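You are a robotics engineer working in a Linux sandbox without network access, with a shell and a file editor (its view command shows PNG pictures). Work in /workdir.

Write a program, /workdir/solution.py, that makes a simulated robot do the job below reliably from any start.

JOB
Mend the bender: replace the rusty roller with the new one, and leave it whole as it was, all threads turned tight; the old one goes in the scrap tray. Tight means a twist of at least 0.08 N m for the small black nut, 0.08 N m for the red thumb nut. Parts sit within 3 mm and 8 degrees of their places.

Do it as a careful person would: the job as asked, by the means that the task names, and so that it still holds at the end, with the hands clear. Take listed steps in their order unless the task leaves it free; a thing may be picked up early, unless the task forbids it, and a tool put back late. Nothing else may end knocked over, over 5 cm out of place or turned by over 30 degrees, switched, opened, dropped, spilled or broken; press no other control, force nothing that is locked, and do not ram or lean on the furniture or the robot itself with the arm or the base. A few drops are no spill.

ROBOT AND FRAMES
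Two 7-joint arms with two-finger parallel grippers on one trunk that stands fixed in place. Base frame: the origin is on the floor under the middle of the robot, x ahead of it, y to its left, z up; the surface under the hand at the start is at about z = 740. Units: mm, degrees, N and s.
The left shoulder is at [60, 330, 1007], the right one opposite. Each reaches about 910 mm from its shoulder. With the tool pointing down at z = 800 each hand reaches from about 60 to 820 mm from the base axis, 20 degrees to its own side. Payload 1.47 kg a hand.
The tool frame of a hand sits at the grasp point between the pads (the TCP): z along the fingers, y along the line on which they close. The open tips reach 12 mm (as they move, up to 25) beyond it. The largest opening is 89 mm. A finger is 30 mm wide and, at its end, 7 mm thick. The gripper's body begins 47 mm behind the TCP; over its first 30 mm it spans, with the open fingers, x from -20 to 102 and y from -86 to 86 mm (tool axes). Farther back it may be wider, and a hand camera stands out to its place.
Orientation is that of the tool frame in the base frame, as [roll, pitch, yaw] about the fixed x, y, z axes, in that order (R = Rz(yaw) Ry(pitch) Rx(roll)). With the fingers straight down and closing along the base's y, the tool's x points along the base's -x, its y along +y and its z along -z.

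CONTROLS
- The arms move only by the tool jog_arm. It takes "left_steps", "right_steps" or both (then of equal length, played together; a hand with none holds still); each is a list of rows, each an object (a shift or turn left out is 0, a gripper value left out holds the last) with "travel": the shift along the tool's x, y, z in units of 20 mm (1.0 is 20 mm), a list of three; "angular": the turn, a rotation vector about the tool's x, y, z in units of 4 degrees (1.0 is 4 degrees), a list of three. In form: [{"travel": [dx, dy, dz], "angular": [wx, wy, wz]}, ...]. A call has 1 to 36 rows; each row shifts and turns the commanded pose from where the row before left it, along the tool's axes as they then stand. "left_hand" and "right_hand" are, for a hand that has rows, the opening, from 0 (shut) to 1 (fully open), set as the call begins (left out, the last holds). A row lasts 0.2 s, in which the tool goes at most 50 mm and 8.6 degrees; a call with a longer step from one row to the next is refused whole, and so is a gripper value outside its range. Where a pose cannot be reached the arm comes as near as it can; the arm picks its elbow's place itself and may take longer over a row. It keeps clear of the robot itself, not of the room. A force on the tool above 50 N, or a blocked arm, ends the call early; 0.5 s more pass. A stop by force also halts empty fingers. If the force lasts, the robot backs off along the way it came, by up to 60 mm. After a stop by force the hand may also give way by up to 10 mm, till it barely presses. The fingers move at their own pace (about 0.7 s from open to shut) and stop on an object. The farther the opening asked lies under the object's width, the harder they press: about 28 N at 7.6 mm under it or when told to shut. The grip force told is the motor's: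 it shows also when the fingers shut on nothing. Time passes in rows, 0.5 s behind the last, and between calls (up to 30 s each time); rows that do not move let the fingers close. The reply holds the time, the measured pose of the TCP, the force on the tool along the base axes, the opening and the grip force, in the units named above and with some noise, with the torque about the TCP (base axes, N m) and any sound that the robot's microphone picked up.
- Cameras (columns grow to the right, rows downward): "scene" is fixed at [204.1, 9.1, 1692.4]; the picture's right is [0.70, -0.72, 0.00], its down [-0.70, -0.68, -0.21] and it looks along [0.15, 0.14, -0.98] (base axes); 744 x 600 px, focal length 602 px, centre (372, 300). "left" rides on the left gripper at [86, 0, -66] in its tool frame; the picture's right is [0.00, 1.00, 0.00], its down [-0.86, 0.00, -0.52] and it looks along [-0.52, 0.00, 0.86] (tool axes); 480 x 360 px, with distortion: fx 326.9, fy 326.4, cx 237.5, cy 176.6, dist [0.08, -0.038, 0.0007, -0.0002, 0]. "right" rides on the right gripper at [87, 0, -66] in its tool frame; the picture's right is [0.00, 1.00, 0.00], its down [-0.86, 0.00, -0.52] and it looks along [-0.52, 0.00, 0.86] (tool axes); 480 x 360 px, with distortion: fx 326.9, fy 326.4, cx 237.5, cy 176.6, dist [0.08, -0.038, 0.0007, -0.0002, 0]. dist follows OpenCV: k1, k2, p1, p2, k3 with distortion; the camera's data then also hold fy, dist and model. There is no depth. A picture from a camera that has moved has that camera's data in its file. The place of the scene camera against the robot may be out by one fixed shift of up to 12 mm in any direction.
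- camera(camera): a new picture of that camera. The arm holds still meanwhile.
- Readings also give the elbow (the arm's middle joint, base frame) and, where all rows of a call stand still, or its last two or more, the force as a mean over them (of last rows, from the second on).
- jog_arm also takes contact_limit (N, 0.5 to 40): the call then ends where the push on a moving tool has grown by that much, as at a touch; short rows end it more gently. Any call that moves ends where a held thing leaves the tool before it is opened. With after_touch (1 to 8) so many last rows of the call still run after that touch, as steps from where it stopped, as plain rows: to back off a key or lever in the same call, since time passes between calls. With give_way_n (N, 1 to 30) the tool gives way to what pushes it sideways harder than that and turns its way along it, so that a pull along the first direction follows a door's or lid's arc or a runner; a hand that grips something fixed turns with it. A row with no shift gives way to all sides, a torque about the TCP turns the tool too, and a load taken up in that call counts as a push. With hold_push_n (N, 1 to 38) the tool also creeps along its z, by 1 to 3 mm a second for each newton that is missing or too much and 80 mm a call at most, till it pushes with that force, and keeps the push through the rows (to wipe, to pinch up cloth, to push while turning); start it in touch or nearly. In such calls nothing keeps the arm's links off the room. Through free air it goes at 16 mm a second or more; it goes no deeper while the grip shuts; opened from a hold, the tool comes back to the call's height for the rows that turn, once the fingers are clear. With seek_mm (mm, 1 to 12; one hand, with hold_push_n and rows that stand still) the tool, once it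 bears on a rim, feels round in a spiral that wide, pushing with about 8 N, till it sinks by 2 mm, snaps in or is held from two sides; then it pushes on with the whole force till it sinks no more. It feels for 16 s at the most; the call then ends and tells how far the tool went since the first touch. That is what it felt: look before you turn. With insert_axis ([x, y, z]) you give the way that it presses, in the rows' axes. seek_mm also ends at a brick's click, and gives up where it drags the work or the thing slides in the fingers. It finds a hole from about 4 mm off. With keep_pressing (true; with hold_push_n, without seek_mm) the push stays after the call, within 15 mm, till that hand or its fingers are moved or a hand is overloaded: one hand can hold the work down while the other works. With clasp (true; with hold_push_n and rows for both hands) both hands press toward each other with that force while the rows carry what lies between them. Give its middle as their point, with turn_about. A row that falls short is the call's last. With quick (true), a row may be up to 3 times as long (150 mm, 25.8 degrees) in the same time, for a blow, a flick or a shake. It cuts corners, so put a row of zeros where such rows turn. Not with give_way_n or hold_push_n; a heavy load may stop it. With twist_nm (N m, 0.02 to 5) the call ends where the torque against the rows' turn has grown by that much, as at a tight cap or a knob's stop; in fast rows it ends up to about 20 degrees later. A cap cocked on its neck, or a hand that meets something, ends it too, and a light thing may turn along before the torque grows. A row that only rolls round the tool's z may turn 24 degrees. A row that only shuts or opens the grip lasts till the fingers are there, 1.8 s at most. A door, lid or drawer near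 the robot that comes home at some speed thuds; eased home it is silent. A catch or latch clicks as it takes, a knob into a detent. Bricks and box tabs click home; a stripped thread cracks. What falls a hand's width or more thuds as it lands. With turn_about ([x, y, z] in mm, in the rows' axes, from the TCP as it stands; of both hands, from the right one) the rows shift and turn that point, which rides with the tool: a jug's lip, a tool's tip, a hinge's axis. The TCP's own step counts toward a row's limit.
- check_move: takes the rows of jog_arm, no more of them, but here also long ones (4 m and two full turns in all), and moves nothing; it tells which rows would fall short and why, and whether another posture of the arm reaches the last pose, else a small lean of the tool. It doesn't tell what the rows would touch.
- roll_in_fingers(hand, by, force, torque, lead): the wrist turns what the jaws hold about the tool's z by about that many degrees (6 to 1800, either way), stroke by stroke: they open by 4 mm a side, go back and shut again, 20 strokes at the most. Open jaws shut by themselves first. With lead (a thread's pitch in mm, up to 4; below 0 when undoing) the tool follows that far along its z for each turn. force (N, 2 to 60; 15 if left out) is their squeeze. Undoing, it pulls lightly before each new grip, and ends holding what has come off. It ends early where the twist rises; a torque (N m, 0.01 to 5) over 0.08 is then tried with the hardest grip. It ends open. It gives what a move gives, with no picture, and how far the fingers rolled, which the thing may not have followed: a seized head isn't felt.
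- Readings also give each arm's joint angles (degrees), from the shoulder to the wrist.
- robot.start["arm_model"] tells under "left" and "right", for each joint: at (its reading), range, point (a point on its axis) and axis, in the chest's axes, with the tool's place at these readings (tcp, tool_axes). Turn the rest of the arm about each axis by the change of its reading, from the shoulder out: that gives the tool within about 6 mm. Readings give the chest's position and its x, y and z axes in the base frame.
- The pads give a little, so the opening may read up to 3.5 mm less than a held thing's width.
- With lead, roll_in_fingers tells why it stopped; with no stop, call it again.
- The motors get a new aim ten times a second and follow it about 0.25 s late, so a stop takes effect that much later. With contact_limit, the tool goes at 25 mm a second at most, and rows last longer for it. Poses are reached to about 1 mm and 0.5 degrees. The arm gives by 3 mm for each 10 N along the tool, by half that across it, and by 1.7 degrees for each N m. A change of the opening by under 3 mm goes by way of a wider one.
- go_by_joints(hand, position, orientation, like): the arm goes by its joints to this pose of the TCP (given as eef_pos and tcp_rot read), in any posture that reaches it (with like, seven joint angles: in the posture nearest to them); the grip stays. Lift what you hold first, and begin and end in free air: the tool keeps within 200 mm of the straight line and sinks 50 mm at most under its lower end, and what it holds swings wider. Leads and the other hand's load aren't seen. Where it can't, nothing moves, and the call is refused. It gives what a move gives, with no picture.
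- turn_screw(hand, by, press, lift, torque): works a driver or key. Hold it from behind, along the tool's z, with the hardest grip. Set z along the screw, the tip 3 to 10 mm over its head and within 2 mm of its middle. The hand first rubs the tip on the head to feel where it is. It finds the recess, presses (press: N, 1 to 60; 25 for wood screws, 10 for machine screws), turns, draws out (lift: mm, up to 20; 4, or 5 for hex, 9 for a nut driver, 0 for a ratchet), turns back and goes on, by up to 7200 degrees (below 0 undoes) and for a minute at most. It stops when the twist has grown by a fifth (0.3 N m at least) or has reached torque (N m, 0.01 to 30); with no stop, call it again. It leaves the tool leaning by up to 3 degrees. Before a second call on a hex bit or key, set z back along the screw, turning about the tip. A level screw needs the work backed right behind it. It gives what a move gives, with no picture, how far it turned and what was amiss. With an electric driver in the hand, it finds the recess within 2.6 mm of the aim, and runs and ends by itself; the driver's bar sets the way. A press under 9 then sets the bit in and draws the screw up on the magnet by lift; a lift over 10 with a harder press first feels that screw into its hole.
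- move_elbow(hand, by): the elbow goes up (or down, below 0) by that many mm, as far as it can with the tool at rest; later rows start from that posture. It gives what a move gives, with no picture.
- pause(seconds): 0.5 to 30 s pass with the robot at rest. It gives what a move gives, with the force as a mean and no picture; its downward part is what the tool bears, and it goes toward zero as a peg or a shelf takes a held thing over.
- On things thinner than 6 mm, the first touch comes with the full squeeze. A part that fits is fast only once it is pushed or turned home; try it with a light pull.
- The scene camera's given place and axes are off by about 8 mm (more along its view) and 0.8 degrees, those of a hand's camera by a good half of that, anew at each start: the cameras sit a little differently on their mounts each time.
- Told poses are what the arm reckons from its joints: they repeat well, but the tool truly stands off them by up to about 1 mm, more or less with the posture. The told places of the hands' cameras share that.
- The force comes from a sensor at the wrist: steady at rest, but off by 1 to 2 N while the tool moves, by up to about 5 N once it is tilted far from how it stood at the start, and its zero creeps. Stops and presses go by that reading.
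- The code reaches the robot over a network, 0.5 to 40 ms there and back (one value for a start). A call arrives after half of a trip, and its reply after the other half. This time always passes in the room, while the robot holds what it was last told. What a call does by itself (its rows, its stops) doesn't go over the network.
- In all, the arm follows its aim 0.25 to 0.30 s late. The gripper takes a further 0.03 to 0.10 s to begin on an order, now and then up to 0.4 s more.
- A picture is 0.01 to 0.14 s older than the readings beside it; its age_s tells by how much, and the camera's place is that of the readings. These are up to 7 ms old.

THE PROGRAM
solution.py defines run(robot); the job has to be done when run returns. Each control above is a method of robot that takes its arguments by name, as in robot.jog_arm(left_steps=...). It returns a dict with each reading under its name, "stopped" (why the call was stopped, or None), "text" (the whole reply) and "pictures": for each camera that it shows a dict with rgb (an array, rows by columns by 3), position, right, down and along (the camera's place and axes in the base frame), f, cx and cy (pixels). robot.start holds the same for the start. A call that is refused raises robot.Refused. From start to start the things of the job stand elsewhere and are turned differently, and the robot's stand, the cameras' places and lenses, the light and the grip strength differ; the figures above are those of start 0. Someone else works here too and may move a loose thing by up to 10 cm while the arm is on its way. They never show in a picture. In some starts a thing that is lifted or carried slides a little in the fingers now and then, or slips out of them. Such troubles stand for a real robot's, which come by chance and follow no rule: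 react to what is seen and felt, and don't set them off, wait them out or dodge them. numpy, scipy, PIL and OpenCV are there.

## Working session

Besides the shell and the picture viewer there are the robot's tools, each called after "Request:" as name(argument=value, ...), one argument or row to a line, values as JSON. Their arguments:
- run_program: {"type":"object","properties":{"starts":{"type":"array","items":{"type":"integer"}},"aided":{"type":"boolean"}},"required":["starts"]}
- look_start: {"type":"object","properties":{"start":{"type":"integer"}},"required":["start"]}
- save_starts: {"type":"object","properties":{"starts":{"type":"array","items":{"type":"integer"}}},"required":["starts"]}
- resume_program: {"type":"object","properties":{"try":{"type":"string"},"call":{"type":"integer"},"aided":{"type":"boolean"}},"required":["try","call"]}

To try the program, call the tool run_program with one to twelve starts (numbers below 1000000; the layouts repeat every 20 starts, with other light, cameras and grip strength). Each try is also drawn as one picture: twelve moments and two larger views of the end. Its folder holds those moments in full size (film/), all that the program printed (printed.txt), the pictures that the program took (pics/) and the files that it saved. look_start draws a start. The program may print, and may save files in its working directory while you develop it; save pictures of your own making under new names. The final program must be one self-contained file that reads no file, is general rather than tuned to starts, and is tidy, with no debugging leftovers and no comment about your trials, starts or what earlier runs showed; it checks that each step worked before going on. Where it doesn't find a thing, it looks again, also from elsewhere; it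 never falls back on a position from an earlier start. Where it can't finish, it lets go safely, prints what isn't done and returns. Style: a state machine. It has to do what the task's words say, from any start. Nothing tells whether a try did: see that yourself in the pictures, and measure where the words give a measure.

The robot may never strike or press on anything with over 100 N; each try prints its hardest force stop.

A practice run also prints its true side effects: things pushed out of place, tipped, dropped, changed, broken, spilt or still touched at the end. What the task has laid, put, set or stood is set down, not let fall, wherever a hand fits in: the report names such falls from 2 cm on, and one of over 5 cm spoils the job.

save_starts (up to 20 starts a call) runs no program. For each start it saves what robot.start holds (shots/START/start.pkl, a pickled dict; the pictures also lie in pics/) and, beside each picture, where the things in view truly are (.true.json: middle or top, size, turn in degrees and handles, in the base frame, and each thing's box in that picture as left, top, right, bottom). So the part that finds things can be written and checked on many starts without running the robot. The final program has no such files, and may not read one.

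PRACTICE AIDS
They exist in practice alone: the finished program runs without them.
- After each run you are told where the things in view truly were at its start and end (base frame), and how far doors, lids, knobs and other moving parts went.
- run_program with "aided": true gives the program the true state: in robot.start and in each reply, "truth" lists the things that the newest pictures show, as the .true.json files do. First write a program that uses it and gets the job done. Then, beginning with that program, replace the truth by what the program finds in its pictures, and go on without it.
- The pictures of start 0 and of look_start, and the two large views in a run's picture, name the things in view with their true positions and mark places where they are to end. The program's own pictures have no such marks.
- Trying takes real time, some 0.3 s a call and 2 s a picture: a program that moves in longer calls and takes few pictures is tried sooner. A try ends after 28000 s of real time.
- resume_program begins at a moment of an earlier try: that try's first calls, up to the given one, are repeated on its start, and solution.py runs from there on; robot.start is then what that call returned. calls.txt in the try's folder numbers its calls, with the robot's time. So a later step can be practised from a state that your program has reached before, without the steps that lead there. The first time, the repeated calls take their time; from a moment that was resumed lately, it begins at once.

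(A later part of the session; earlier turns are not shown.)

```bash
cd /workdir && ls && grep -n "lose_all_round" -r src/ && wc -l src/*.py && diff -r dev/src_040 src
```

```text
all.txt
dev
pics
runs
shots
solution.py
src
start0
v
src/g_job.py:234:            (self.bench.lose if short < 5.5 else self.bench.lose_all_round)(part)
src/g_job.py:440:        bench.lose_all_round(thing)
src/g_job.py:554:        bench.lose_all_round(part)
src/f_bench.py:69:    def lose_all_round(self, thing):
   79 src/a_head.py
  172 src/b_shapes.py
  141 src/c_view.py
  271 src/d_fit.py
  188 src/e_hand.py
  186 src/f_bench.py
  794 src/g_job.py
 1831 total
diff -r dev/src_040/e_hand.py src/e_hand.py
10a11
> WRIST_RINGS = [(34, -62), (50, -78), (57, -95), (60, -115), (60, -135), (60, -160), (60, -190)]
65c66
<     points += [(*(60 * heading(angle)[:2]), z) for angle in range(0, 360, 30) for z in (-110, -150, -190)]
---
>     points += [(*(radius * heading(angle)[:2]), z) for angle in range(0, 360, 20) for radius, z in WRIST_RINGS]
diff -r dev/src_040/f_bench.py src/f_bench.py
62,64c62,64
<         """The loose parts close to a thing, the nearest first."""
<         def distance(part):
<             return gap(carry(part.pose, part.middle), carry(thing.pose, thing.middle))
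---
>         """The loose things close to a thing, the nearest first."""
>         def distance(other):
>             return gap(carry(other.pose, other.middle), carry(thing.pose, thing.middle))
66,67c66,72
<         loose = [part for part in self.things if part.place == 'loose' and part.holds and part is not thing]
<         return sorted((part for part in loose if distance(part) < 120), key=distance)
---
>         loose = [other for other in self.things if other.place == 'loose' and other is not thing]
>         return sorted((other for other in loose if distance(other) < 120), key=distance)
> 
>     def lose_all_round(self, thing):
>         """Stop trusting where a thing is, and where its neighbours are."""
>         for other in [thing] if thing.pose is None else [thing, *self.loose_near(thing)]:
>             self.lose(other)
diff -r dev/src_040/g_job.py src/g_job.py
234c234
<             self.bench.lose(part)
---
>             (self.bench.lose if short < 5.5 else self.bench.lose_all_round)(part)
440,441c440
<         for part in bench.loose_near(thing):
<             bench.lose(part)
---
>         bench.lose_all_round(thing)
533c532
<             if self.plan_grip(blocked, part) and self.plan_grip(part):
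---
>             if part.holds and self.plan_grip(blocked, part) and self.plan_grip(part):
555,556c554
<         for thing in [part, *bench.loose_near(part)[:1]]:
<             bench.lose(thing)
---
>         bench.lose_all_round(part)
```

```bash
cd /workdir && cat src/g_job.py
```

```text
# ---------------------------------------------------------------- the job

SURE = 0.35             # least score of a thing in a close view
OVERVIEW = 510.0        # height of the camera over the table for a wide view
CRUISE = 46.0           # least height over the table at which the hand or its load goes sideways
OVER_POST = 92.0        # height over the table at which a part goes to and from the post
PLAY = 14.0             # how much wider than a part the fingers open
SLIDE = 5.5             # how far a part may have slid down in the fingers; what it can catch on is higher
DRAG = 35.0             # how far a part is drawn out of a corner
GRIP_LEANS = (0, 15, 30, -15, -28, 7, -7, 45, 75, -75, 90, -90, 115, -115)
LEAN_RANGE = (-35, 50)  # how far the hand can lean close to the table
FINE_TURNS = range(-12, 13, 4)
GUIDE_NUT_WIDTH = 15.5
GUIDE_TWIST, NUT_TWIST = 0.11, 0.2
PECKS = [np.zeros(3)] + [radius * heading(angle) for radius, step in [(0.9, 60), (1.8, 45)]
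                         for angle in range(0, 360, step)]
MOST_MISSES, MOST_VAIN_SEARCHES, MOST_SETBACKS, MOST_STEPS = 3, 3, 24, 240


class Job:
    """The state machine. Each state is a method that returns the next state."""

    def __init__(self, robot):
        self.robot = robot
        self.left, self.hand = Hand(robot, 'left'), Hand(robot, 'right')
        self.bench = Bench()
        self.mount, self.wood = np.eye(4), None
        self.overview = []
        self.part = None                    # the thing that the next state works on
        self.held, self.grasp = None, None  # the part in the fingers, and its pose in the tool's axes
        self.good_grasp = False
        self.source = []                    # the points where the held part was taken up
        self.misses = []                    # the grips that have failed since the last good one
        self.nut_level = None               # height of the shut fingers on the tight thumb nut
        self.guides_tight = self.nut_tight = False
        self.setbacks = self.vain_searches = 0

    def run(self):
        """Go from state to state. A step that fails, for whatever reason, leads to recovery."""
        state = self.park_left_arm
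        for _ in range(MOST_STEPS):
            try:
                state = state()
            except Exception as setback:
                print(f'{state.__name__}: {setback}')
                self.setbacks += 1
                state = self.recover if self.setbacks < MOST_SETBACKS else self.give_up
            if state is None:
                return
        self.give_up()

    # ------------------------------------------------------------ looking

    def look(self):
        picture = self.robot.camera(camera='right')['pictures']['right']
        if self.wood is None:
            self.wood = wood_hue(picture['rgb'])
        if self.held:
            self.held.pose = self.hand.pose @ self.grasp
        view = View(picture, self.hand.pose, self.hand.opening, self.mount, self.wood)
        self.bench.notice_moves(view)
        return view

    def look_from(self, pose):
        self.travel(pose)
        return self.look()

    def look_down_at(self, x, y, height=OVERVIEW):
        point = np.array([x, y, self.bench.level])
        return self.look_from(self.choose(camera_aimed_at(point, height, yaw, CAMERA_DOWN)
                                          for yaw in (-180, self.hand.bearing(point) - 180, -90)))

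    def look_at_post(self):
        """A view from where the hand is. It also tells anew where the bender stands against the arm."""
        view, bender = self.look(), self.bench.bender
        pose, share = fit([view], bender.blocks, bender.pose, [1.5, 1.5, 0, 0, 0, 0.3], self.bench.bodies(bender))
        if share > SURE:
            self.bench.move_bender(pose)
        return view

    def seen_on_post(self, view, part, heights, turns=FINE_TURNS):
        """The pose and score of a part on the post, near one of these heights and turns from its last pose."""
        bench, others = self.bench, self.bench.bodies(part)
        options = [bench.on_post(part, yaw_of(part.pose) + angle, height)
                   for angle in (turns if part.period else [0]) for height in heights]
        pose = max(options, key=lambda option: best_shift(
            view, *outline_in(view, part.blocks, option, others)[1:], 1)[1])
        sag = 4 * (part is bench.crank)
        pose, share = fit([view], part.blocks, pose, [0.4, 0.4, 1, 0, sag, 3 * bool(part.period)], others)
        return pose, share * min(1.0, colour_share(view, part.colour, part, pose, others) / 0.6)

    def sees_on_post(self, view, part):
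        """Whether a part shows on the post about where it was; its pose is brought up to date."""
        bench = self.bench
        pose, score = self.seen_on_post(view, part, [part.pose[2, 3] - bench.level])
        if score > SURE:
            height = pose[2, 3] - bench.level
            part.pose = bench.on_post(part, yaw_of(pose), height if height > part.seat + 2 else part.seat)
            if part is bench.crank and bench.is_low(part):
                bench.stack[0].pose = bench.on_post(bench.stack[0], yaw_of(pose))
        return score > SURE

    def seen_in_hand(self, view):
        """The pose in the tool's axes of the held part, and its score."""
        part = self.held
        pose, _ = slide_onto_edges(view, part.blocks, view.hand @ self.grasp, 5)
        pose, share = fit([view], part.blocks, pose, [2, 2, 0, 0, 0, 0], reaches=(2.5, 1.5, 1.5))
        return np.linalg.inv(view.hand) @ pose, share

    def sees(self, view, thing):
        """Whether a loose thing shows about where it was; its pose is brought up to date."""
        pose, score = settle(view, thing, thing.pose, 12, FINE_TURNS if thing.period else [0], self.bench.bodies(thing))
        if score > SURE:
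            thing.pose = pose
        return score > SURE

    def sees_unless_hidden(self, view, part):
        return self.bench.hides(part, view.camera[:3, 3]) > 0.5 or self.sees(view, part)

    def is_still_there(self, part):
        """A last look at a part before it is taken. One that is askew or hidden from here is left to the fingers."""
        if part in self.bench.stack and not part.is_askew:
            self.sees_on_post(self.look_at_post(), part)
            return True
        return self.sees_unless_hidden(self.look(), part) or part.is_askew

    # ------------------------------------------------------------ getting about

    def skin(self, opening=None):
        skin = hand_skin(self.hand.opening if opening is None else opening)
        return np.vstack([skin, carry(self.grasp, self.held.skin)]) if self.held else skin

    def unwind(self):
        """Go up over everything on the table, and from there to an easy posture."""
        hand, level = self.hand, self.bench.level
        hand.rise_to(level + LEAFLET_HEIGHT + 70, shift=20)
        if hand.pose[2, 3] < level + 200:
            hand.move(pose_of(hand.pose_with(EASY_POSTURE)[:3, 3], hand.aim[:3, :3]), shift=5, contact_limit=5)
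        if hand.pose[2, 3] < level + 200:
            raise Setback('the hand does not get clear of the table')
        hand.take_posture(EASY_POSTURE)

    def choose(self, poses, opening=None, margin=8.0, least=-6.0, but=()):
        """The first of some poses of the hand that is in reach and clear by the margin, or else the clearest."""
        if self.hand.is_wound_up and not self.held:
            self.unwind()
        skin, tight = self.skin(opening), []
        for pose in filter(self.hand.wrist_allows, poses):
            clearance = self.bench.clearance(carry(pose, skin), self.held, *but)
            if clearance < margin:
                tight.append((clearance, pose))
            elif self.hand.reaches(pose):
                return pose
        for clearance, pose in sorted(tight, key=lambda option: -option[0]):
            if clearance > least and self.hand.reaches(pose):
                return pose
        raise Setback('no clear pose of the hand is in reach')

    def travel(self, goal, opening=None):
        """Go up, across and down to a pose, as low as the things on the way allow."""
        hand, bench = self.hand, self.bench
        start, end = hand.stance, hand.stance_for(goal)
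        skin = self.skin(max(hand.opening, opening or 0))
        depth = max(stance[2] - carry(pose_at(stance), skin)[:, 2].min() for stance in (start, end))

        def ways():
            for height in np.arange(CRUISE, 400, 8):
                first, last = (np.r_[stance[:2], max(stance[2], bench.level + depth + height), stance[3:]]
                               for stance in (start, end))
                yield [first, last]
                yield [first, np.r_[first[:3], last[3:]], last]
                yield [first, np.r_[last[:3], first[3:]], last]

        def is_open(way):
            poses = [pose for a, b in zip(way, way[1:]) for pose in between(a, b, 10, 8)]
            is_clear = bench.clearance(np.array([carry(pose, skin) for pose in poses]), self.held) > 10
            return is_clear and all(hand.reaches(pose_at(corner), spare=0) for corner in way[1:-1])

        near = gap(start, end) < 6 and np.abs(start - end)[3:].max() < 10
        way = [] if near else next(filter(is_open, ways()), None)
        if way is None:
            raise Setback('no clear way')
        shift = 20 if self.held else 40
        for stance in way:
            if np.abs(stance - hand.stance).max() > 1 and np.abs(stance - end).max() > 1:
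                hand.go(stance, shift=shift)
        hand.go(end, shift=shift, rest=2, opening=opening)
        if self.held and not hand.holds(self.held):
            raise Setback(f'the {self.held.name} has left the fingers')

    def grips_of(self, part):
        """The ways to take a part where it is, the best first."""
        bench, pose, leans = self.bench, part.pose, GRIP_LEANS
        if tilt_of(pose) > 150:
            pose, leans = pose @ part.flip, [-28]
        uphill = math.degrees(math.atan2(pose[2, 1], pose[2, 0]))
        if tilt_of(pose) > TOPPLED:
            spins = [uphill, uphill + 180]
        elif part is bench.crank:
            spins = [0, 180]
        else:
            first = uphill if tilt_of(pose) > ASKEW else bench.crank_yaw - yaw_of(pose)
            spins = np.arange(0, 360, part.period) if part.period else first + np.arange(0, 360, 30)
            spins = sorted(spins, key=lambda spin: abs(wrap(yaw_of(pose) + spin - bench.crank_yaw)))
            spins.sort(key=lambda spin: bench.hides(part, carry(grip_of(part, pose, spin), CAMERA_PLACE)) > 0.3)
        skin = hand_skin(part.width + PLAY)
        grips = [grip_of(part, pose, spin, lean) for lean in leans for spin in spins]
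        grips = [grip for grip in grips if tilt_of(grip) > 130 and carry(grip, skin)[:, 2].min() > bench.level]
        fresh = [grip for grip in grips if all(unlikeness(grip, miss) > 12 for miss in self.misses)]
        return fresh or grips

    def plan_grip(self, part, *without):
        """A grip on a part and the opening for it, narrow where there is little room; None if there is none."""
        bench, shut = self.bench, hand_skin(part.width)
        but = [*(bench.stack if part in bench.stack else [part]), *without]
        for play, margin, least in [(PLAY, 4, 4), (9, 2, 2), (5, 2, -3)]:
            grips = (grip for grip in self.grips_of(part) if bench.clearance(carry(grip, shut), *but) > least - 1)
            with contextlib.suppress(Setback):
                return self.choose(grips, part.width + play, margin, least, but), part.width + play
        return None

    def close_on(self, part, grip):
        """Go down round a part, shut the fingers, and learn how it sits in them."""
        hand, opening = self.hand, self.hand.opening
        hand.move(grip, shift=4, contact_limit=5)
        short = np.linalg.norm((hand.pose - grip)[:3, 3])
        if short < 5.5:
            hand.grip(0)
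        if not hand.holds(part):
            hand.grip(opening)
            self.misses.append(grip)
            (self.bench.lose if short < 5.5 else self.bench.lose_all_round)(part)
            raise Setback(f'the fingers did not get round the {part.name}')
        self.misses.clear()
        self.source = carry(part.pose, part.skin)
        self.held, self.grasp, self.good_grasp = part, np.linalg.inv(hand.pose) @ part.pose, False
        if short < 2.5 and not (part is self.bench.crank and part.toppled):
            self.measure_grasp()

    def measure_grasp(self):
        """The pads have centred the part and turned it square to them; the camera, if it sees it, tells the rest."""
        grasp = self.grasp
        across = np.array([0, math.copysign(1, grasp[1, 1]) if self.held is self.bench.crank else 1, 0])
        up = grasp[:3, 2] * [1, 0, 1] / math.hypot(grasp[0, 2], grasp[2, 2])
        self.grasp = pose_of(grasp[:3, 3] * [1, 0, 1], np.c_[np.cross(across, up), across, up])
        grasp, share = self.seen_in_hand(self.look())
        self.good_grasp = up[2] < -0.995
        if self.good_grasp and share > SURE:
            self.grasp = grasp

    def resting(self, axes, point):
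        """The pose of the hand, with these axes, at which the held part rests on a point."""
        grip = pose_of([0, 0, 0], axes)
        middle = carry(grip @ self.grasp, self.held.middle)
        return shifted(grip, point - [*middle[:2], carry(grip, self.skin())[:, 2].min()])

    def depth_on_post(self):
        """How far the held part is below the height at which it goes to and from the post."""
        return self.bench.level + OVER_POST - carry(self.hand.pose @ self.grasp, self.held.skin)[:, 2].min()

    def let_go(self, place):
        part, hand = self.held, self.hand
        part.place, part.pose = place, hand.pose @ self.grasp
        self.held = None
        hand.grip(part.width + PLAY)
        part.toppled = False

    def touch_down(self, grip):
        """Lower the held part till it bears on something. Returns by how much that was above the grip."""
        hand = self.hand
        hand.move(raised(grip, -5), shift=1.6, contact_limit=2.5)
        if not hand.holds(self.held):
            raise Setback(f'the {self.held.name} has left the fingers')
        return hand.pose[2, 3] - grip[2, 3]

    def leave(self, place):
        """Let go of a part that has touched down, and look at it from above."""
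        part, hand = self.held, self.hand
        self.let_go(place)
        if tilt_of(part.pose) < TOPPLED:
            part.pose = self.bench.landing(part, part.pose)
        hand.go(raised(hand.aim, 40), shift=15, rest=2)
        part.place = place if not part.is_askew and self.sees_unless_hidden(self.look(), part) else 'lost'

    def twist(self, angle, torque):
        """Turn a gripped nut clockwise, by that angle at most. Returns whether it stood against the torque."""
        hand = self.hand
        stopped = hand.move(hand.stance - [0, 0, 0, angle, 0, 0], angle=angle / 30,
< truncated lines 291-490 >
...ews(carry(near, thing.middle), 260 if thing is bench.tray else 190, others))
        found = [settle(view, thing, near, 12, FINE_TURNS if thing.period else [0], others) for view in views]
        poses = [pose for pose, score in found if score > SURE]
        if poses and (thing is bench.tray or len(poses) == len(views) and gap(poses[0][:3, 3], poses[-1][:3, 3]) < 2.5):
            return poses[0]
        if len(views) < 2 or thing is bench.tray:
            return None
        pose, score = bench.tumbled(views, thing, near)
        if score < SURE - 0.04 * self.vain_searches:
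            return None
        level = bench.level_at(carry(pose, thing.middle))
        height = level if abs(pose[2, 3] - level) < 4 else pose[2, 3]
        return pose if tilt_of(pose) > ASKEW else upright(*pose[:2, 3], height, yaw_of(pose))

    # ------------------------------------------------------------ states: handling the parts

    def take(self):
        part, bench, hand = self.part, self.bench, self.hand
        if len(self.misses) >= MOST_MISSES and part not in bench.stack:
            self.misses.clear()
            return self.drag_out
        for _ in range(4):
            plan = self.plan_grip(part)
            if plan is None:
                return self.make_room
            grip, opening = plan
            self.travel(raised(grip, max(30, CRUISE - part.hold.over)), opening)
            if not self.is_still_there(part):
                self.misses.append(grip)
                bench.lose(part)
                return self.decide
            grip = min(self.grips_of(part), key=lambda option: unlikeness(option, grip))
            if gap(grip[:3, 3], hand.aim[:3, 3]) < 3 and np.abs(grip - hand.aim)[:3, :3].max() < 0.1:
                break
        hand.go(raised(grip, hand.aim[2, 3] - grip[2, 3] - 5))
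        self.close_on(part, grip)
        return self.lift

    def make_room(self):
        """Where the hand cannot get at a part, take away the neighbour that is in the way, if there is one."""
        blocked, bench = self.part, self.bench
        for part in bench.loose_near(blocked):
            if part.holds and self.plan_grip(blocked, part) and self.plan_grip(part):
                self.part = part
                return self.take
        if blocked in bench.stack:
            raise Setback(f'the hand cannot get at the {blocked.name}')
        return self.drag_out

    def drag_out(self):
        """Press lightly on a cornered part with the shut fingers, and draw it into the open."""
        part, bench, hand = self.part, self.bench, self.hand
        points = carry(part.pose, part.skin)
        heights = points[:, 2]
        top, upper = points[heights > heights.max() - 1].mean(0), points[heights > heights.mean()]
        pull = max((DRAG * heading(angle) for angle in range(0, 360, 15)),
                   key=lambda pull: sum(bench.clearance(upper + share * pull, part) for share in (0.1, 0.2, 0.5, 1)))
        touches = (pose_of(top, hand_axes(hand.bearing(top) - 180 + side)) @ pose_of([along, 0, -tip_reach(0)])
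                   for along in (0, 11, -11) for side in sorted(range(-120, 140, 15), key=abs))
        touches = (touch for touch in touches if bench.clearance(carry(shifted(touch, pull), hand_skin(0)), part) > 2)
        touch = self.choose(touches, 0, margin=3, least=0, but=[part])
        self.travel(raised(touch, 25), 0)
        if hand.move(raised(touch, -5), shift=1.5, contact_limit=2):
            hand.move(shifted(hand.aim, pull), shift=2, hold_push_n=4)
        bench.lose_all_round(part)
        raise Setback(f'the fingers had no room round the {part.name}')

    def lift(self):
        part, bench, hand = self.held, self.bench, self.hand
        rise = self.depth_on_post() if part in bench.stack else 12
        bench.lose(part)
        part.place = 'hand'
        hand.go(raised(hand.aim, max(rise, 1)), shift=5, contact_limit=15)
        return self.decide

    def unscrew(self):
        self.nut_tight = False
        self.grip_nut(-90)
        for _ in range(6):
            if 'come off' in self.roll_nut(-1080):
                self.held, self.good_grasp = self.bench.nut, False
                return self.lift
        raise Setback('the thumb nut does not come off')

    def grip_nut(self, yaw):
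        nut = self.bench.nut
        self.travel(raised(grip_of(nut, upright(*nut.pose[:3, 3], yaw)), 30), nut.width + PLAY)
        self.look_at_post()
        grip = grip_of(nut, upright(*nut.pose[:3, 3], yaw))
        self.hand.go(raised(grip, 22))
        self.close_on(nut, grip)
        self.held = None

    def roll_nut(self, angle, **options):
        """Roll the thumb nut along its thread. Returns why that stopped; if it did not, the hand keeps up with it."""
        bench, hand, nut = self.bench, self.hand, self.bench.nut
        stopped = hand.use('roll_in_fingers', by=angle, lead=math.copysign(PITCH, angle), **options)
        if not stopped:
            height = nut.pose[2, 3] - bench.level - hand.reply['fingers rolled'] / 360 * PITCH
            nut.pose = bench.on_post(nut, 0, np.clip(height, nut.seat, THREAD_START))
            hand.go(raised(hand.aim, grip_of(nut, nut.pose)[2, 3] - hand.aim[2, 3]), shift=2)
        return stopped

    def put_aside(self):
        """Set the held part down on bare wood at a new place; where it meets something too early, try another."""
        part, bench, hand = self.held, self.bench, self.hand
        bench.strike_out(self.source)
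        standing = replace(part, toppled=False)
        spare, too_high = hand_skin(standing.width + PLAY + 16), None

        def is_roomy(pose):
            points = np.vstack([carry(grip_of(standing, pose), spare), carry(pose, part.skin)])
            return bench.clearance(points, part) > (30 if part.toppled else 10)

        def grip_at(pose):
            *_, yaw, _, lean = hand.stance_for(pose @ np.linalg.inv(self.grasp))
            axes = hand_axes(yaw, np.clip(lean, *LEAN_RANGE))
            return self.resting(axes, np.r_[carry(pose, part.middle)[:2], bench.level])

        def best_grip():
            places = itertools.islice(filter(is_roomy, bench.free_places(standing, hand.shoulder)), 120)
            return self.choose(map(grip_at, places), part.width + PLAY)

        for attempt in range(6):
            try:
                grip = best_grip()
            except Setback:
                bench.chart(self.overview)
                grip = best_grip()
            view = self.look_from(raised(grip, 30))
            if part.toppled or attempt > 2 or bench.shows_bare(view, bench.landing(part, grip @ self.grasp), part):
                early = self.touch_down(grip)
                if early < 8 or too_high is not None and abs(early - too_high) < 3:
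                    self.leave('loose')
                    return self.decide
                too_high = early
            bench.strike_out(carry(grip @ self.grasp, part.skin))
        raise Setback(f'there is no free place for the {part.name}')

    def scrap(self):
        bench, hand, tray = self.bench, self.hand, self.bench.tray
        for _ in range(4):
            floor = tray.pose[:3, 3] + [0, 0, TRAY_FLOOR]
            grip = self.choose((self.resting(hand_axes(hand.bearing(floor) - 180 + side, lean), floor)
                                for lean in (0, 12, 22, 32, 42) for side in (0, 25, -25, 50, -50)), but=[tray])
            view = self.look_from(raised(grip, 60))
            if not self.sees(view, tray):
                found = sightings(view, tray, bench.level, floor, 140, bench.bodies(tray))
                if not found or found[0][1] < SURE:
                    bench.lose(tray)
                    return self.decide
                tray.pose = found[0][0]
            tray.place = 'loose'
            if gap(tray.pose[:3, 3], floor) < 12:
                break
        hand.go(raised(grip, 22), shift=4, contact_limit=4)
        if self.touch_down(grip) > 12:
            raise Setback('the rusty roller does not get down in the tray')
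        self.leave('tray')
        return self.decide

    def tighten_guides(self):
        bench, hand = self.bench, self.hand
        for guide in GUIDES:
            nut = carry(bench.bender.pose, [*guide, GUIDE_NUT_FOOT + 1.5 + tip_reach(GUIDE_NUT_WIDTH)])
            radial = math.degrees(math.atan2(*(nut - bench.post)[1::-1]))
            yaw = min((radial, radial - 180), key=lambda angle: abs(wrap(angle + 90)))
            start = pose_of(nut, hand_axes(yaw + 12))
            self.travel(raised(start, 25), GUIDE_NUT_WIDTH + 10)
            for _ in range(40):
                hand.go(start, shift=4, contact_limit=6)
                hand.grip(0)
                if abs(hand.opening - GUIDE_NUT_WIDTH) > 3:
                    hand.grip(GUIDE_NUT_WIDTH + 10)
                    raise Setback('the fingers did not close on a small black nut')
                tight = self.twist(24, GUIDE_TWIST)
                hand.grip(GUIDE_NUT_WIDTH + 10)
                if tight:
                    break
            else:
                raise Setback('a small black nut does not get tight')
        self.guides_tight = True
        return self.decide

    def put_on(self):
        part, bench, hand = self.held, self.bench, self.hand
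        seat = THREAD_START if part is bench.nut else part.seat

        def grip_at(height, peck=np.zeros(3), twist=0.0):
            return shifted(bench.on_post(part, bench.crank_yaw + twist, height), peck) @ np.linalg.inv(self.grasp)

        if not hand.wrist_allows(grip_at(seat)):
            self.good_grasp = False
            return self.decide
        self.travel(grip_at(OVER_POST))
        grasp, share = self.seen_in_hand(self.look_at_post())
        if share < SURE or np.linalg.norm((grasp - self.grasp)[:3, 3]) > 1.4:
            self.good_grasp = False
            raise Setback(f'the {part.name} has slid in the fingers')
        self.grasp = grasp
        twists = itertools.cycle([0, 3, -3] if part is bench.crank else [0])
        height, home = POST_TOP, grip_at(seat)[2, 3]
        for peck, twist in zip(PECKS, twists):
            hand.go(grip_at(height + 2.5, peck, twist), shift=2)
            for limit, slack in (7, 1.5), (11, 1.5 if part is bench.nut else SLIDE):
                hand.move(raised(hand.aim, home - 1.5 - hand.aim[2, 3]), shift=1.5, give_way_n=1, contact_limit=limit)
                if not hand.holds(part):
                    raise Setback(f'the {part.name} has left the fingers')
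                if hand.pose[2, 3] < home + slack:
                    return self.start_thread if part is bench.nut else self.leave_on_post
            height = seat + hand.pose[2, 3] - home
        raise Setback(f'the {part.name} does not go on the post')

    def leave_on_post(self):
        part, bench, hand = self.held, self.bench, self.hand
        self.let_go('post')
        part.pose = bench.on_post(part, yaw_of(part.pose))
        bench.stack.append(part)
        hand.go(raised(hand.aim, 40), shift=15, rest=2)
        if not self.sees_on_post(self.look_at_post(), part):
            bench.lose(part)
        return self.decide

    def start_thread(self):
        """Turn the thumb nut under a light push till it no longer lifts off."""
        bench, hand, nut = self.bench, self.hand, self.bench.nut
        first = hand.stance
        for _ in range(4):
            here = hand.stance
            last = hand.bearing(here) + WRIST_MIDDLE - WRIST_RANGE + 10
            hand.move(np.r_[here[:3], last, 0, 0], hold_push_n=4)
            here = hand.stance
            hand.move(here + [0, 0, 5, 0, 0, 0], shift=0.5, contact_limit=4)
            if hand.pose[2, 3] < here[2] + 0.8:
                self.let_go('post')
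                nut.pose = bench.on_post(nut, 0, THREAD_START - 0.5)
                bench.stack.append(nut)
                return self.screw_on
            if here[2] < first[2] - 3.5:
                self.grasp = self.grasp @ nut.flip
                raise Setback('the thumb nut slides over its thread, so it is face down')
            hand.move(here, shift=0.7, contact_limit=4)
            hand.grip(nut.width + PLAY)
            hand.go(here + [0, 0, 0, 240, 0, 0])
            hand.grip(0)
        raise Setback('the thumb nut does not take to its thread')

    def screw_on(self):
        bench, hand, nut = self.bench, self.hand, self.bench.nut
        self.grip_nut(-40)
        if not any('torque' in self.roll_nut(1800, torque=NUT_TWIST) for _ in range(4)):
            print('the thumb nut turns without getting tight')
            return self.unscrew
        hand.go(raised(hand.aim, 25), shift=15)
        rise = self.feel_nut() - self.nut_level
        nut.pose = bench.on_post(nut, 0, nut.seat + max(rise, 0))
        if rise > 1.8:
            print('the thumb nut binds before it is home')
            return self.unscrew
        self.grip_nut(-60)
        self.nut_tight = self.twist(15, NUT_TWIST)
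        hand.grip(nut.width + PLAY)
        hand.go(raised(hand.aim, 30), shift=15)
        return self.decide

    # ------------------------------------------------------------ states: the end

    def inspect(self):
        """Look at the finished bender and into the tray."""
        bench = self.bench
        for yaw in (-20, -160, -90):
            self.travel(camera_aimed_at(bench.post + [0, -20, 50], 200, yaw), FULL_OPENING)
            view = self.look_at_post()
            if all(self.sees_on_post(view, part) for part in (bench.crank, bench.nut)) and self.stack_is_right():
                break
        else:
            raise Setback('the bender does not look as it did')
        if self.confirm(bench.rusty, bench.landing(bench.rusty, bench.rusty.pose)) is None:
            bench.lose(bench.tray)
            return self.decide
        return self.withdraw

    def withdraw(self):
        self.travel(self.choose(camera_aimed_at(self.bench.post, 400, yaw, 15) for yaw in (-90, -140)), FULL_OPENING)
        print('The bender is mended and the rusty roller is in the scrap tray.')

    def give_up(self):
        """Set down what is held, get clear, and tell what is left to do."""
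        bench, hand = self.bench, self.hand
        if self.held:
                self.put_aside()
        if self.held:
            hand.move(raised(hand.aim, bench.level + 20 - hand.aim[2, 3]), shift=2, contact_limit=3)
        hand.grip(hand.opening + PLAY)
        hand.rise_to(bench.level + 250, shift=5, contact_limit=10)
        left = [f'the {part.name} is not on the post' for part in bench.goal if part not in bench.stack]
        left += ['the rusty roller is not in the tray'] * (bench.rusty.place != 'tray')
        left += ['the small black nuts are not checked'] * (not self.guides_tight)
        left += ['the thumb nut is not tight'] * (not self.nut_tight)
        print('Not done:', '; '.join(left or ['the result is not checked']))


def run(robot):
    Job(robot).run()
```

```bash
cd /workdir && cat src/a_head.py src/e_hand.py src/f_bench.py
```

```text
"""Mend the fret wire bender: swap the rusty roller for the new one and build it up again.

The right arm does the work and its hand camera does the looking; the left arm is parked.
Lengths are in mm, angles in degrees, poses are 4 x 4 matrices in the base frame.
"""
import contextlib
import itertools
import math
from dataclasses import dataclass, replace

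import cv2
import numpy as np
from scipy import ndimage
from scipy.spatial.transform import Rotation


# ---------------------------------------------------------------- geometry

def turn(axis, angle):
    return Rotation.from_euler(axis, angle, degrees=True).as_matrix()


def pose_of(place, rotation=np.eye(3)):
    pose = np.eye(4)
    pose[:3, :3], pose[:3, 3] = rotation, place
    return pose


def upright(x, y, z, yaw=0.0):
    return pose_of([x, y, z], turn('z', yaw))


def carry(pose, points):
    return np.asarray(points, float) @ pose[:3, :3].T + pose[:3, 3]


def nudged(pose, step):
    """The pose shifted by step[:3] and turned by step[3:], both in its own axes."""
    return pose @ pose_of(step[:3], Rotation.from_rotvec(step[3:], degrees=True).as_matrix())


def shifted(pose, shift):
    return pose_of(pose[:3, 3] + shift, pose[:3, :3])


def raised(pose, rise):
    return shifted(pose, [0, 0, rise])


def yaw_of(pose):
    return math.degrees(math.atan2(pose[1, 0], pose[0, 0]))


def tilt_of(pose):
    return math.degrees(math.acos(np.clip(pose[2, 2], -1, 1)))


def wrap(angle, period=360.0):
    return (angle + period / 2) % period - period / 2


def heading(angle):
    return np.array([math.cos(math.radians(angle)), math.sin(math.radians(angle)), 0.0])


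def hand_axes(yaw, lean=0.0):
    """Fingers down; at yaw 0 the camera is on the robot's side, and lean tips them towards it."""
    return turn('z', yaw) @ np.diag([-1.0, 1.0, -1.0]) @ turn('y', lean)


def unlikeness(a, b):
    """How far two poses are apart, a degree counting about as much as a millimetre."""
    return np.abs(a - b)[:3].max(0) @ [30, 30, 30, 1]


def gap(a, b):
    """Level distance between two points."""
    return math.hypot(a[0] - b[0], a[1] - b[1])



# ---------------------------------------------------------------- moving

FULL_OPENING = 88.8
ROW_TURN = 7.5
WRIST_MIDDLE, WRIST_RANGE = -162.0, 148.0
EASY_POSTURE = np.array([35.0, -8.0, 10.0, 102.0, 0.0, 85.0, -20.0])
CAMERA_PLACE, CAMERA_WAY = np.array([86.0, 0.0, -66.0]), np.array([-0.5165, 0.0, 0.8562])
CAMERA_DOWN = 31.0
WRIST_RINGS = [(34, -62), (50, -78), (57, -95), (60, -115), (60, -135), (60, -160), (60, -190)]


class Setback(Exception):
    """A step did not work; the job goes on from what is then seen and felt."""


def stance_of(pose, yaw_near):
    """A hand's pose as x, y, z, a yaw near the given one, and its swing away from straight down."""
    down = pose[:3, 2]
    axis = np.cross([0, 0, -1], down)
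    swing = axis * math.atan2(np.linalg.norm(axis), -down[2]) / max(np.linalg.norm(axis), 1e-9)
    level = Rotation.from_rotvec(-swing).as_matrix() @ pose[:3, :3]
    yaw = yaw_near + wrap(yaw_of(level) + 180 - yaw_near)
    return np.r_[pose[:3, 3], yaw, np.degrees(level.T @ swing)[:2]]


def pose_at(stance):
    return nudged(pose_of(stance[:3], hand_axes(stance[3])), [0, 0, 0, *stance[4:], 0])


def between(start, end, shift, angle):
    """Poses from one stance to another, at most shift and angle apart, the first left out."""
    count = max(np.linalg.norm((end - start)[:3]) / shift, np.linalg.norm((end - start)[3:]) / angle)
    return [pose_at(stance) for stance in np.linspace(start, end, max(1, math.ceil(count)) + 1)[1:]]


def rows_along(poses):
    steps = [np.linalg.inv(before) @ after for before, after in zip(poses, poses[1:])]
    return [{'travel': (step[:3, 3] / 20).tolist(),
             'angular': (Rotation.from_matrix(step[:3, :3]).as_rotvec(degrees=True) / 4).tolist()}
            for step in steps]


def camera_aimed_at(point, distance, yaw, lean=0.0):
    axes = hand_axes(yaw, lean)
    return pose_of(point - axes @ (CAMERA_PLACE + distance * CAMERA_WAY), axes)


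def grip_of(part, pose, spin=0.0, lean=0.0):
    """The pose of the hand on a part at that pose. A leaning hand holds it by the lower corner of the pads."""
    axes, side = hand_axes(0, lean), math.copysign(1, lean)
    corner = np.array([side * np.interp(abs(lean), [0, 7, 15, 30, 60, 90, 115], [15, 4, 6, 4, -4, -4, -13]), 0, 0])
    tips = corner + 15 * side * axes[:, 0]
    tool = pose_of(tips - axes[:, 2] * tip_reach(part.width), axes)
    return pose @ upright(part.hold.along, 0, part.hold.over, spin) @ tool


def hand_skin(opening):
    """Points on the fingers, their links, the palm, the camera and the wrist, in the tool's axes."""
    finger = np.array([(0, 0), (7, 0), (0, -14), (15, -14), (0, -30), (16, -30)]) + [opening / 2, tip_reach(opening)]
    link = np.linspace(finger[-1] - [0, 14], [56 + opening / 3, -34 - opening / 2], 5)
    points = [(x, side * y, z) for x in np.linspace(-16.5, 16.5, 7) for y, z in [*finger, *link] for side in (-1, 1)]
    points += [(x, y, -44) for x in np.linspace(-26, 26, 5) for y in np.linspace(-54, 54, 9)]
    points += [(x, y, -64) for x in np.linspace(70, 114, 5) for y in np.linspace(-20, 20, 4)]
    points += [(*(radius * heading(angle)[:2]), z) for angle in range(0, 360, 20) for radius, z in WRIST_RINGS]
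    return np.array(points)


class Hand:
    """One arm with its gripper. It keeps the last readings and the pose it was last sent to."""

    def __init__(self, robot, side):
        self.robot, self.side = robot, side
        self.reply = robot.start
        self.model = robot.start['arm_model'][side]
        self.shoulder = np.add(robot.start['chest position'], self.model['point'][0])
        self.aim = self.pose

    def read(self, name):
        return self.reply[f'{self.side}_{name}']

    @property
    def pose(self):
        return pose_of(self.read('eef_pos'), Rotation.from_euler('xyz', self.read('tcp_rot'), degrees=True).as_matrix())

    @property
    def opening(self):
        return self.read('opening')

    @property
    def stance(self):
        return stance_of(self.aim, self.bearing(self.aim[:3, 3]) + WRIST_MIDDLE - self.read('joint angles')[6])

    @property
    def is_wound_up(self):
        """Whether the shoulder or the wrist has swung round to where the arm cannot move freely."""
        joints = np.array(self.read('joint angles'))
        return np.abs(joints[[0, 2, 4]]).max() > 100 or abs(joints[1]) > 85 or joints[5] < 5

    def bearing(self, point):
        return math.degrees(math.atan2(point[1] - self.shoulder[1], point[0] - self.shoulder[0]))

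    def stance_for(self, pose):
        return stance_of(pose, self.bearing(pose[:3, 3]) + WRIST_MIDDLE)

    def wrist_allows(self, pose):
        return abs(self.stance_for(pose)[3] - self.bearing(pose[:3, 3]) - WRIST_MIDDLE) < WRIST_RANGE

    def reaches(self, pose, spare=12.0):
        """Whether the arm gets to a pose, with some reach to spare."""
        farther = shifted(pose, spare * heading(self.bearing(pose[:3, 3])))
        rows = rows_along([self.aim, *between(self.stance, self.stance_for(farther), 150, 40)])
        return self.wrist_allows(pose) and 'short' not in self.robot.check_move(**{f'{self.side}_steps': rows})['text']

    def holds(self, part):
        return self.read('finger_force') > 5 and -3.5 < self.opening - part.width < 2.5

    def use(self, control, **arguments):
        """Call one of the controls that move the arm by themselves. Returns why it stopped, or ''."""
        self.reply = getattr(self.robot, control)(hand=self.side, **arguments)
        self.aim = self.pose
        return self.reply['stopped'] or ''

    def jog(self, rows, opening=None, **options):
        if opening is not None:
            options[f'{self.side}_hand'] = min(opening / FULL_OPENING, 1.0)
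        self.reply = self.robot.jog_arm(**{f'{self.side}_steps': rows}, **options)
        return self.reply['stopped'] or ''

    def grip(self, opening):
        self.jog([{}], opening)

    def move(self, goal, shift=40.0, angle=ROW_TURN, rest=0, **options):
        """Go straight to a pose or a stance, in rows of that size. Returns why it stopped short, or ''."""
        end = self.stance_for(goal) if goal.ndim == 2 else goal
        poses = between(self.stance, end, shift, angle)
        rows = rows_along([self.aim, *poses]) + [{}] * rest
        for first in range(0, len(rows), 36):
            stopped = self.jog(rows[first:first + 36], **options)
            if stopped:
                self.aim = self.pose
                return stopped
        miss = self.pose[:3, 3] - end[:3]
        if {'give_way_n', 'hold_push_n'} & set(options):
            self.aim = self.pose
        elif np.linalg.norm(miss) > 4 or np.abs(self.pose - poses[-1])[:3, :3].max() > 0.06:
            self.aim = self.pose
            return 'the arm fell short'
        else:
            self.aim = shifted(poses[-1], 0.3 * miss)
        return ''

    def go(self, goal, **options):
        """A move that is meant to meet nothing."""
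        stopped = self.move(goal, **options)
        if stopped:
            raise Setback(stopped.split(';')[0])

    def pose_with(self, joints):
        """The pose of the tool at these joint angles."""
        pose = pose_of(self.reply['chest position'], np.transpose(self.reply['chest axes']))
        for axis, point, angle in zip(self.model['axis'], self.model['point'], joints - self.model['at']):
            rotation = Rotation.from_rotvec(np.multiply(axis, angle), degrees=True).as_matrix()
            pose = pose @ pose_of(point - rotation @ point, rotation)
        return pose @ pose_of(self.model['tcp'], np.transpose(self.model['tool_axes']))

    def go_by_joints(self, joints, lowest=0.0):
        """Go to these joint angles, or to a like posture higher up if the tool would then be too low."""
        pose = self.pose_with(joints)
        pose = raised(pose, max(0.0, lowest - pose[2, 3]))
        self.use('go_by_joints', position=pose[:3, 3].tolist(), like=joints.tolist(),
                 orientation=Rotation.from_matrix(pose[:3, :3]).as_euler('xyz', degrees=True).tolist())

    def take_posture(self, joints):
        """Go to these joint angles, by way of the halfway posture if there is no direct way."""
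        try:
            self.go_by_joints(joints)
        except self.robot.Refused:
            self.go_by_joints((joints + self.read('joint angles')) / 2, lowest=self.pose[2, 3])
            self.go_by_joints(joints)
        if gap(self.pose[:3, 3], self.pose_with(joints)[:3, 3]) > 30:
            raise Setback(f'the {self.side} arm did not get to its posture')

    def rise_to(self, height, **options):
        """Go straight up to a height, if the hand is below it. Returns why it stopped short, or ''."""
        rise = height - self.aim[2, 3]
        return self.move(raised(self.aim, rise), **options) if rise > 0 else ''


# ---------------------------------------------------------------- the bench

TABLE_LEVEL = 740.0
LEAFLET_RISE = 2.76
LEAFLET_HEIGHT = 265.0


class Bench:
    """What is known of the table and of the things on it."""

    def __init__(self):
        self.level = TABLE_LEVEL
        self.bender, self.tray = make_bender(), make_tray()
        self.rusty, self.new = make_roller('rusty roller', 'rust'), make_roller('new roller', 'pale')
        self.crank, self.spacer, self.nut = make_crank(), make_spacer(), make_nut()
        self.things = [self.bender, self.tray, self.rusty, self.new, self.crank, self.spacer, self.nut]
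        self.goal = [self.new, self.crank, self.spacer, self.nut]
        self.stack = []
        self.crank_yaw = 0.0
        self.ground = Ground((500, 0), 640, 4.0)
        self.bare = np.zeros(self.ground.points.shape[:2], bool)
        self.to_leaflet = np.full(self.bare.shape, 1e3)

    @property
    def post(self):
        return self.bender.pose[:3, 3]

    def on_post(self, part, yaw, height=None):
        return upright(*self.post[:2], self.level + (part.seat if height is None else height), yaw)

    def is_low(self, part):
        return part.pose[2, 3] - self.level - part.seat < 3.5 or part is self.nut

    def is_home(self, part):
        in_line = not part.period or abs(wrap(yaw_of(part.pose) - self.crank_yaw, part.period)) < 6
        return in_line and self.is_low(part) and not part.is_askew

    def note(self, thing, pose):
        """Enter a lost thing where it was found. The thumb nut looks alike from both sides, so it keeps its face."""
        if gap(pose[:3, 3], self.post) < 8:
            thing.place = 'post'
            self.stack.append(thing)
        else:
            thing.place = 'tray' if all(self.is_over(self.tray, at) for at in carry(pose, thing.skin)) else 'loose'
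            if thing is self.nut and pose[:3, 2] @ thing.pose[:3, 2] < 0:
                pose = pose @ thing.flip
        thing.pose, thing.toppled = pose, tilt_of(pose) > TOPPLED

    def lies_on_bender(self, thing):
        return thing.place == 'loose' and self.is_over(self.bender, carry(thing.pose, thing.middle))

    def lose(self, thing):
        """Stop trusting where a thing is; what lies in the tray goes with the tray."""
        for other in self.things:
            if other is thing or thing is self.tray and other.place == 'tray':
                other.place = 'lost'
        self.stack = [part for part in self.stack if part is not thing]

    def loose_near(self, thing):
        """The loose things close to a thing, the nearest first."""
        def distance(other):
            return gap(carry(other.pose, other.middle), carry(thing.pose, thing.middle))

        loose = [other for other in self.things if other.place == 'loose' and other is not thing]
        return sorted((other for other in loose if distance(other) < 120), key=distance)

    def lose_all_round(self, thing):
        """Stop trusting where a thing is, and where its neighbours are."""
        for other in [thing] if thing.pose is None else [thing, *self.loose_near(thing)]:
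            self.lose(other)

    def is_over(self, thing, point):
        return thing.place != 'lost' and thing.blocks[0].beside(carry(np.linalg.inv(thing.pose), point)) < 0

    def level_at(self, point):
        """The height of what a loose part rests on there."""
        if self.is_over(self.bender, point):
            return self.level + PLATE_TOP
        return self.level + TRAY_FLOOR if self.is_over(self.tray, point) else self.level

    def landing(self, part, pose):
        """Where a part comes to stand that is let go at a pose."""
        middle = carry(pose, part.middle)
        return upright(*middle[:2], self.level_at(middle), yaw_of(pose)) @ pose_of(-part.middle * [1, 1, 0])

    def move_bender(self, pose):
        for part in self.stack:
            part.pose = shifted(part.pose, pose[:3, 3] - self.post)
        self.bender.pose = pose

    def bodies(self, *but):
        return [thing.body for thing in self.things if thing.place != 'lost' and thing not in but]

    def hides(self, part, eye):
        """How much of a part the other things hide from the eye."""
        return hidden(carry(part.pose, part.skin), eye, self.bodies(part)).mean()

    def notice_moves(self, view):
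        """A loose thing is lost when bare wood shows in its place."""
        for thing in self.things:
            if thing.place == 'loose' and colour_share(view, 'bare', thing, thing.pose, self.bodies(thing)) > 0.7:
                self.lose(thing)

    def sightings(self, view, thing):
        """Poses, with their scores, at which a thing seems to stand on the table, in the tray or on the plate."""
        areas = [(self.level, view.camera[:3, 3], 330), (self.level + PLATE_TOP, self.post, 100)]
        for level, near, within in areas[:1] if thing is self.tray else areas:
            for pose, score in sightings(view, thing, level, near, within, self.bodies()):
                middle = carry(pose, thing.middle)
                rise = self.level_at(middle) - level
                if abs(rise) < 6 and self.clearance(middle[None], self.tray) > 3:
                    yield raised(pose, rise), score

    def tumbled(self, views, thing, near):
        """The pose and score of a thing that lies any way up about an upright pose, from views from two sides."""
        others, blocks = self.bodies(thing), thing.blocks[:2] + thing.blocks[3:]
        alike = self.bodies(thing, *(other for other in self.things if other.colour != thing.colour))
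        gains = [(view.masks[thing.colour] - 0.3) * view.clear * (1 - silhouette(view, alike)) for view in views]

        def is_possible(pose, slack):
            points = carry(pose, thing.skin)
            return min(self.clearance(points, thing), points[:, 2].min() - self.level) > -slack

        def fitted(pose):
            pose, share = fit(views, blocks, pose, [3, 3, 3, 8, 8, 6], others, (8, 6, 4, 3, 2, 1.5))
            shapes = [silhouette(view, [(thing.blocks, pose)]) > 0 for view in views]
            colour = np.mean([(gain[shape] > 0).sum() / max(shape.sum(), 1) for gain, shape in zip(gains, shapes)])
            ground = np.mean([ground_share(view, thing, pose, others) for view in views])
            return pose, share * min(1.0, colour / 0.52) * min(1.0, ground / 0.55) * is_possible(pose, 5)

        options = sorted((slide_onto_gains(views, gains, thing, pose) for pose in tumbles(thing, near)),
                         key=lambda option: -option[1])
        likely = itertools.islice((pose for pose, _ in options if is_possible(pose, 12)), 24)
        return max(map(fitted, likely), key=lambda sighting: sighting[1], default=(near, 0.0))

    def chart(self, views):
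        """Note where the views show bare wood, and where the leaflet stands."""
        bare, pale = (np.max([self.ground.lay(view, self.level, view.masks[colour]) for view in views], 0) > 0.5
                      for colour in ('bare', 'pale'))
        self.bare = ndimage.binary_opening(ndimage.binary_closing(bare))
        behind = self.ground.points[..., 0] > self.post[0] + 70
        leaflet = self.ground.large_patches(ndimage.binary_closing(pale & behind & ~self.bare, iterations=2), 200)
        self.to_leaflet = np.where(leaflet, -np.cumsum(leaflet, 0) * self.ground.cell,
                                   self.ground.distance_to(leaflet))

    def clearance(self, points, *but):
        """How near points come to the leaflet and to the known things."""
        height = points[..., 2] - self.level
        nearest = np.maximum(self.ground.at(self.to_leaflet, points) + height / LEAFLET_RISE,
                             height - LEAFLET_HEIGHT).min()
        for blocks, pose in self.bodies(*but):
            local = carry(np.linalg.inv(pose), points)
            nearest = min(nearest, *(block.distance(local).min() for block in blocks if not block.hole))
        return nearest

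    def shows_bare(self, view, pose, part):
        """Whether a view shows wood where a part is to stand, as far as it shows that place at all."""
        points = self.ground.points.reshape(-1, 2)
        points = np.c_[points, np.full(len(points), self.level)]
        points = points[np.linalg.norm(points - pose[:3, 3], axis=1) < 120]
        points = points[part.blocks[0].beside(carry(np.linalg.inv(pose), points)) < 12]
        pixels = view.project(points)[None]
        unhidden = cv2.erode(view.clear * (1 - silhouette(view, self.bodies())), np.ones((15, 15), np.uint8))
        bare = view.sample(view.masks['bare'], pixels)[view.sample(unhidden, pixels) > 0]
        return len(bare) < 20 or bare.mean() > 0.55

    def strike_out(self, points):
        for point in points:
            self.bare &= np.linalg.norm(self.ground.points - point[:2], axis=2) > 15

    def free_places(self, part, shoulder):
        """Poses on bare wood where a part can wait: near the bender, well in reach and far from the edge first."""
        room = self.ground.distance_to(~self.bare)
        inland = self.ground.distance_to(~self.ground.large_patches(self.bare, 300))
        away = np.linalg.norm(self.ground.points - self.post[:2], axis=2)
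        stretch = np.linalg.norm(self.ground.points - shoulder[:2], axis=2)
        cost = away - np.minimum(room, 60) + 1.5 * np.maximum(120 - inland, 0) + np.maximum(stretch - 620, 0)
        cost[(room < 36) | (away > 300)] = np.inf
        cells = sorted(zip(*np.nonzero(np.isfinite(cost[::3, ::3]))), key=lambda cell: cost[::3, ::3][cell])
        for cell in cells:
            for yaw in self.crank_yaw + np.array([0, 45, -45, 90]):
                pose = upright(*self.ground.points[::3, ::3][cell], self.level, yaw) @ upright(-part.hold.along, 0, 0)
                if self.ground.at(room, carry(pose, part.skin)).min() > 15:
                    yield pose
```

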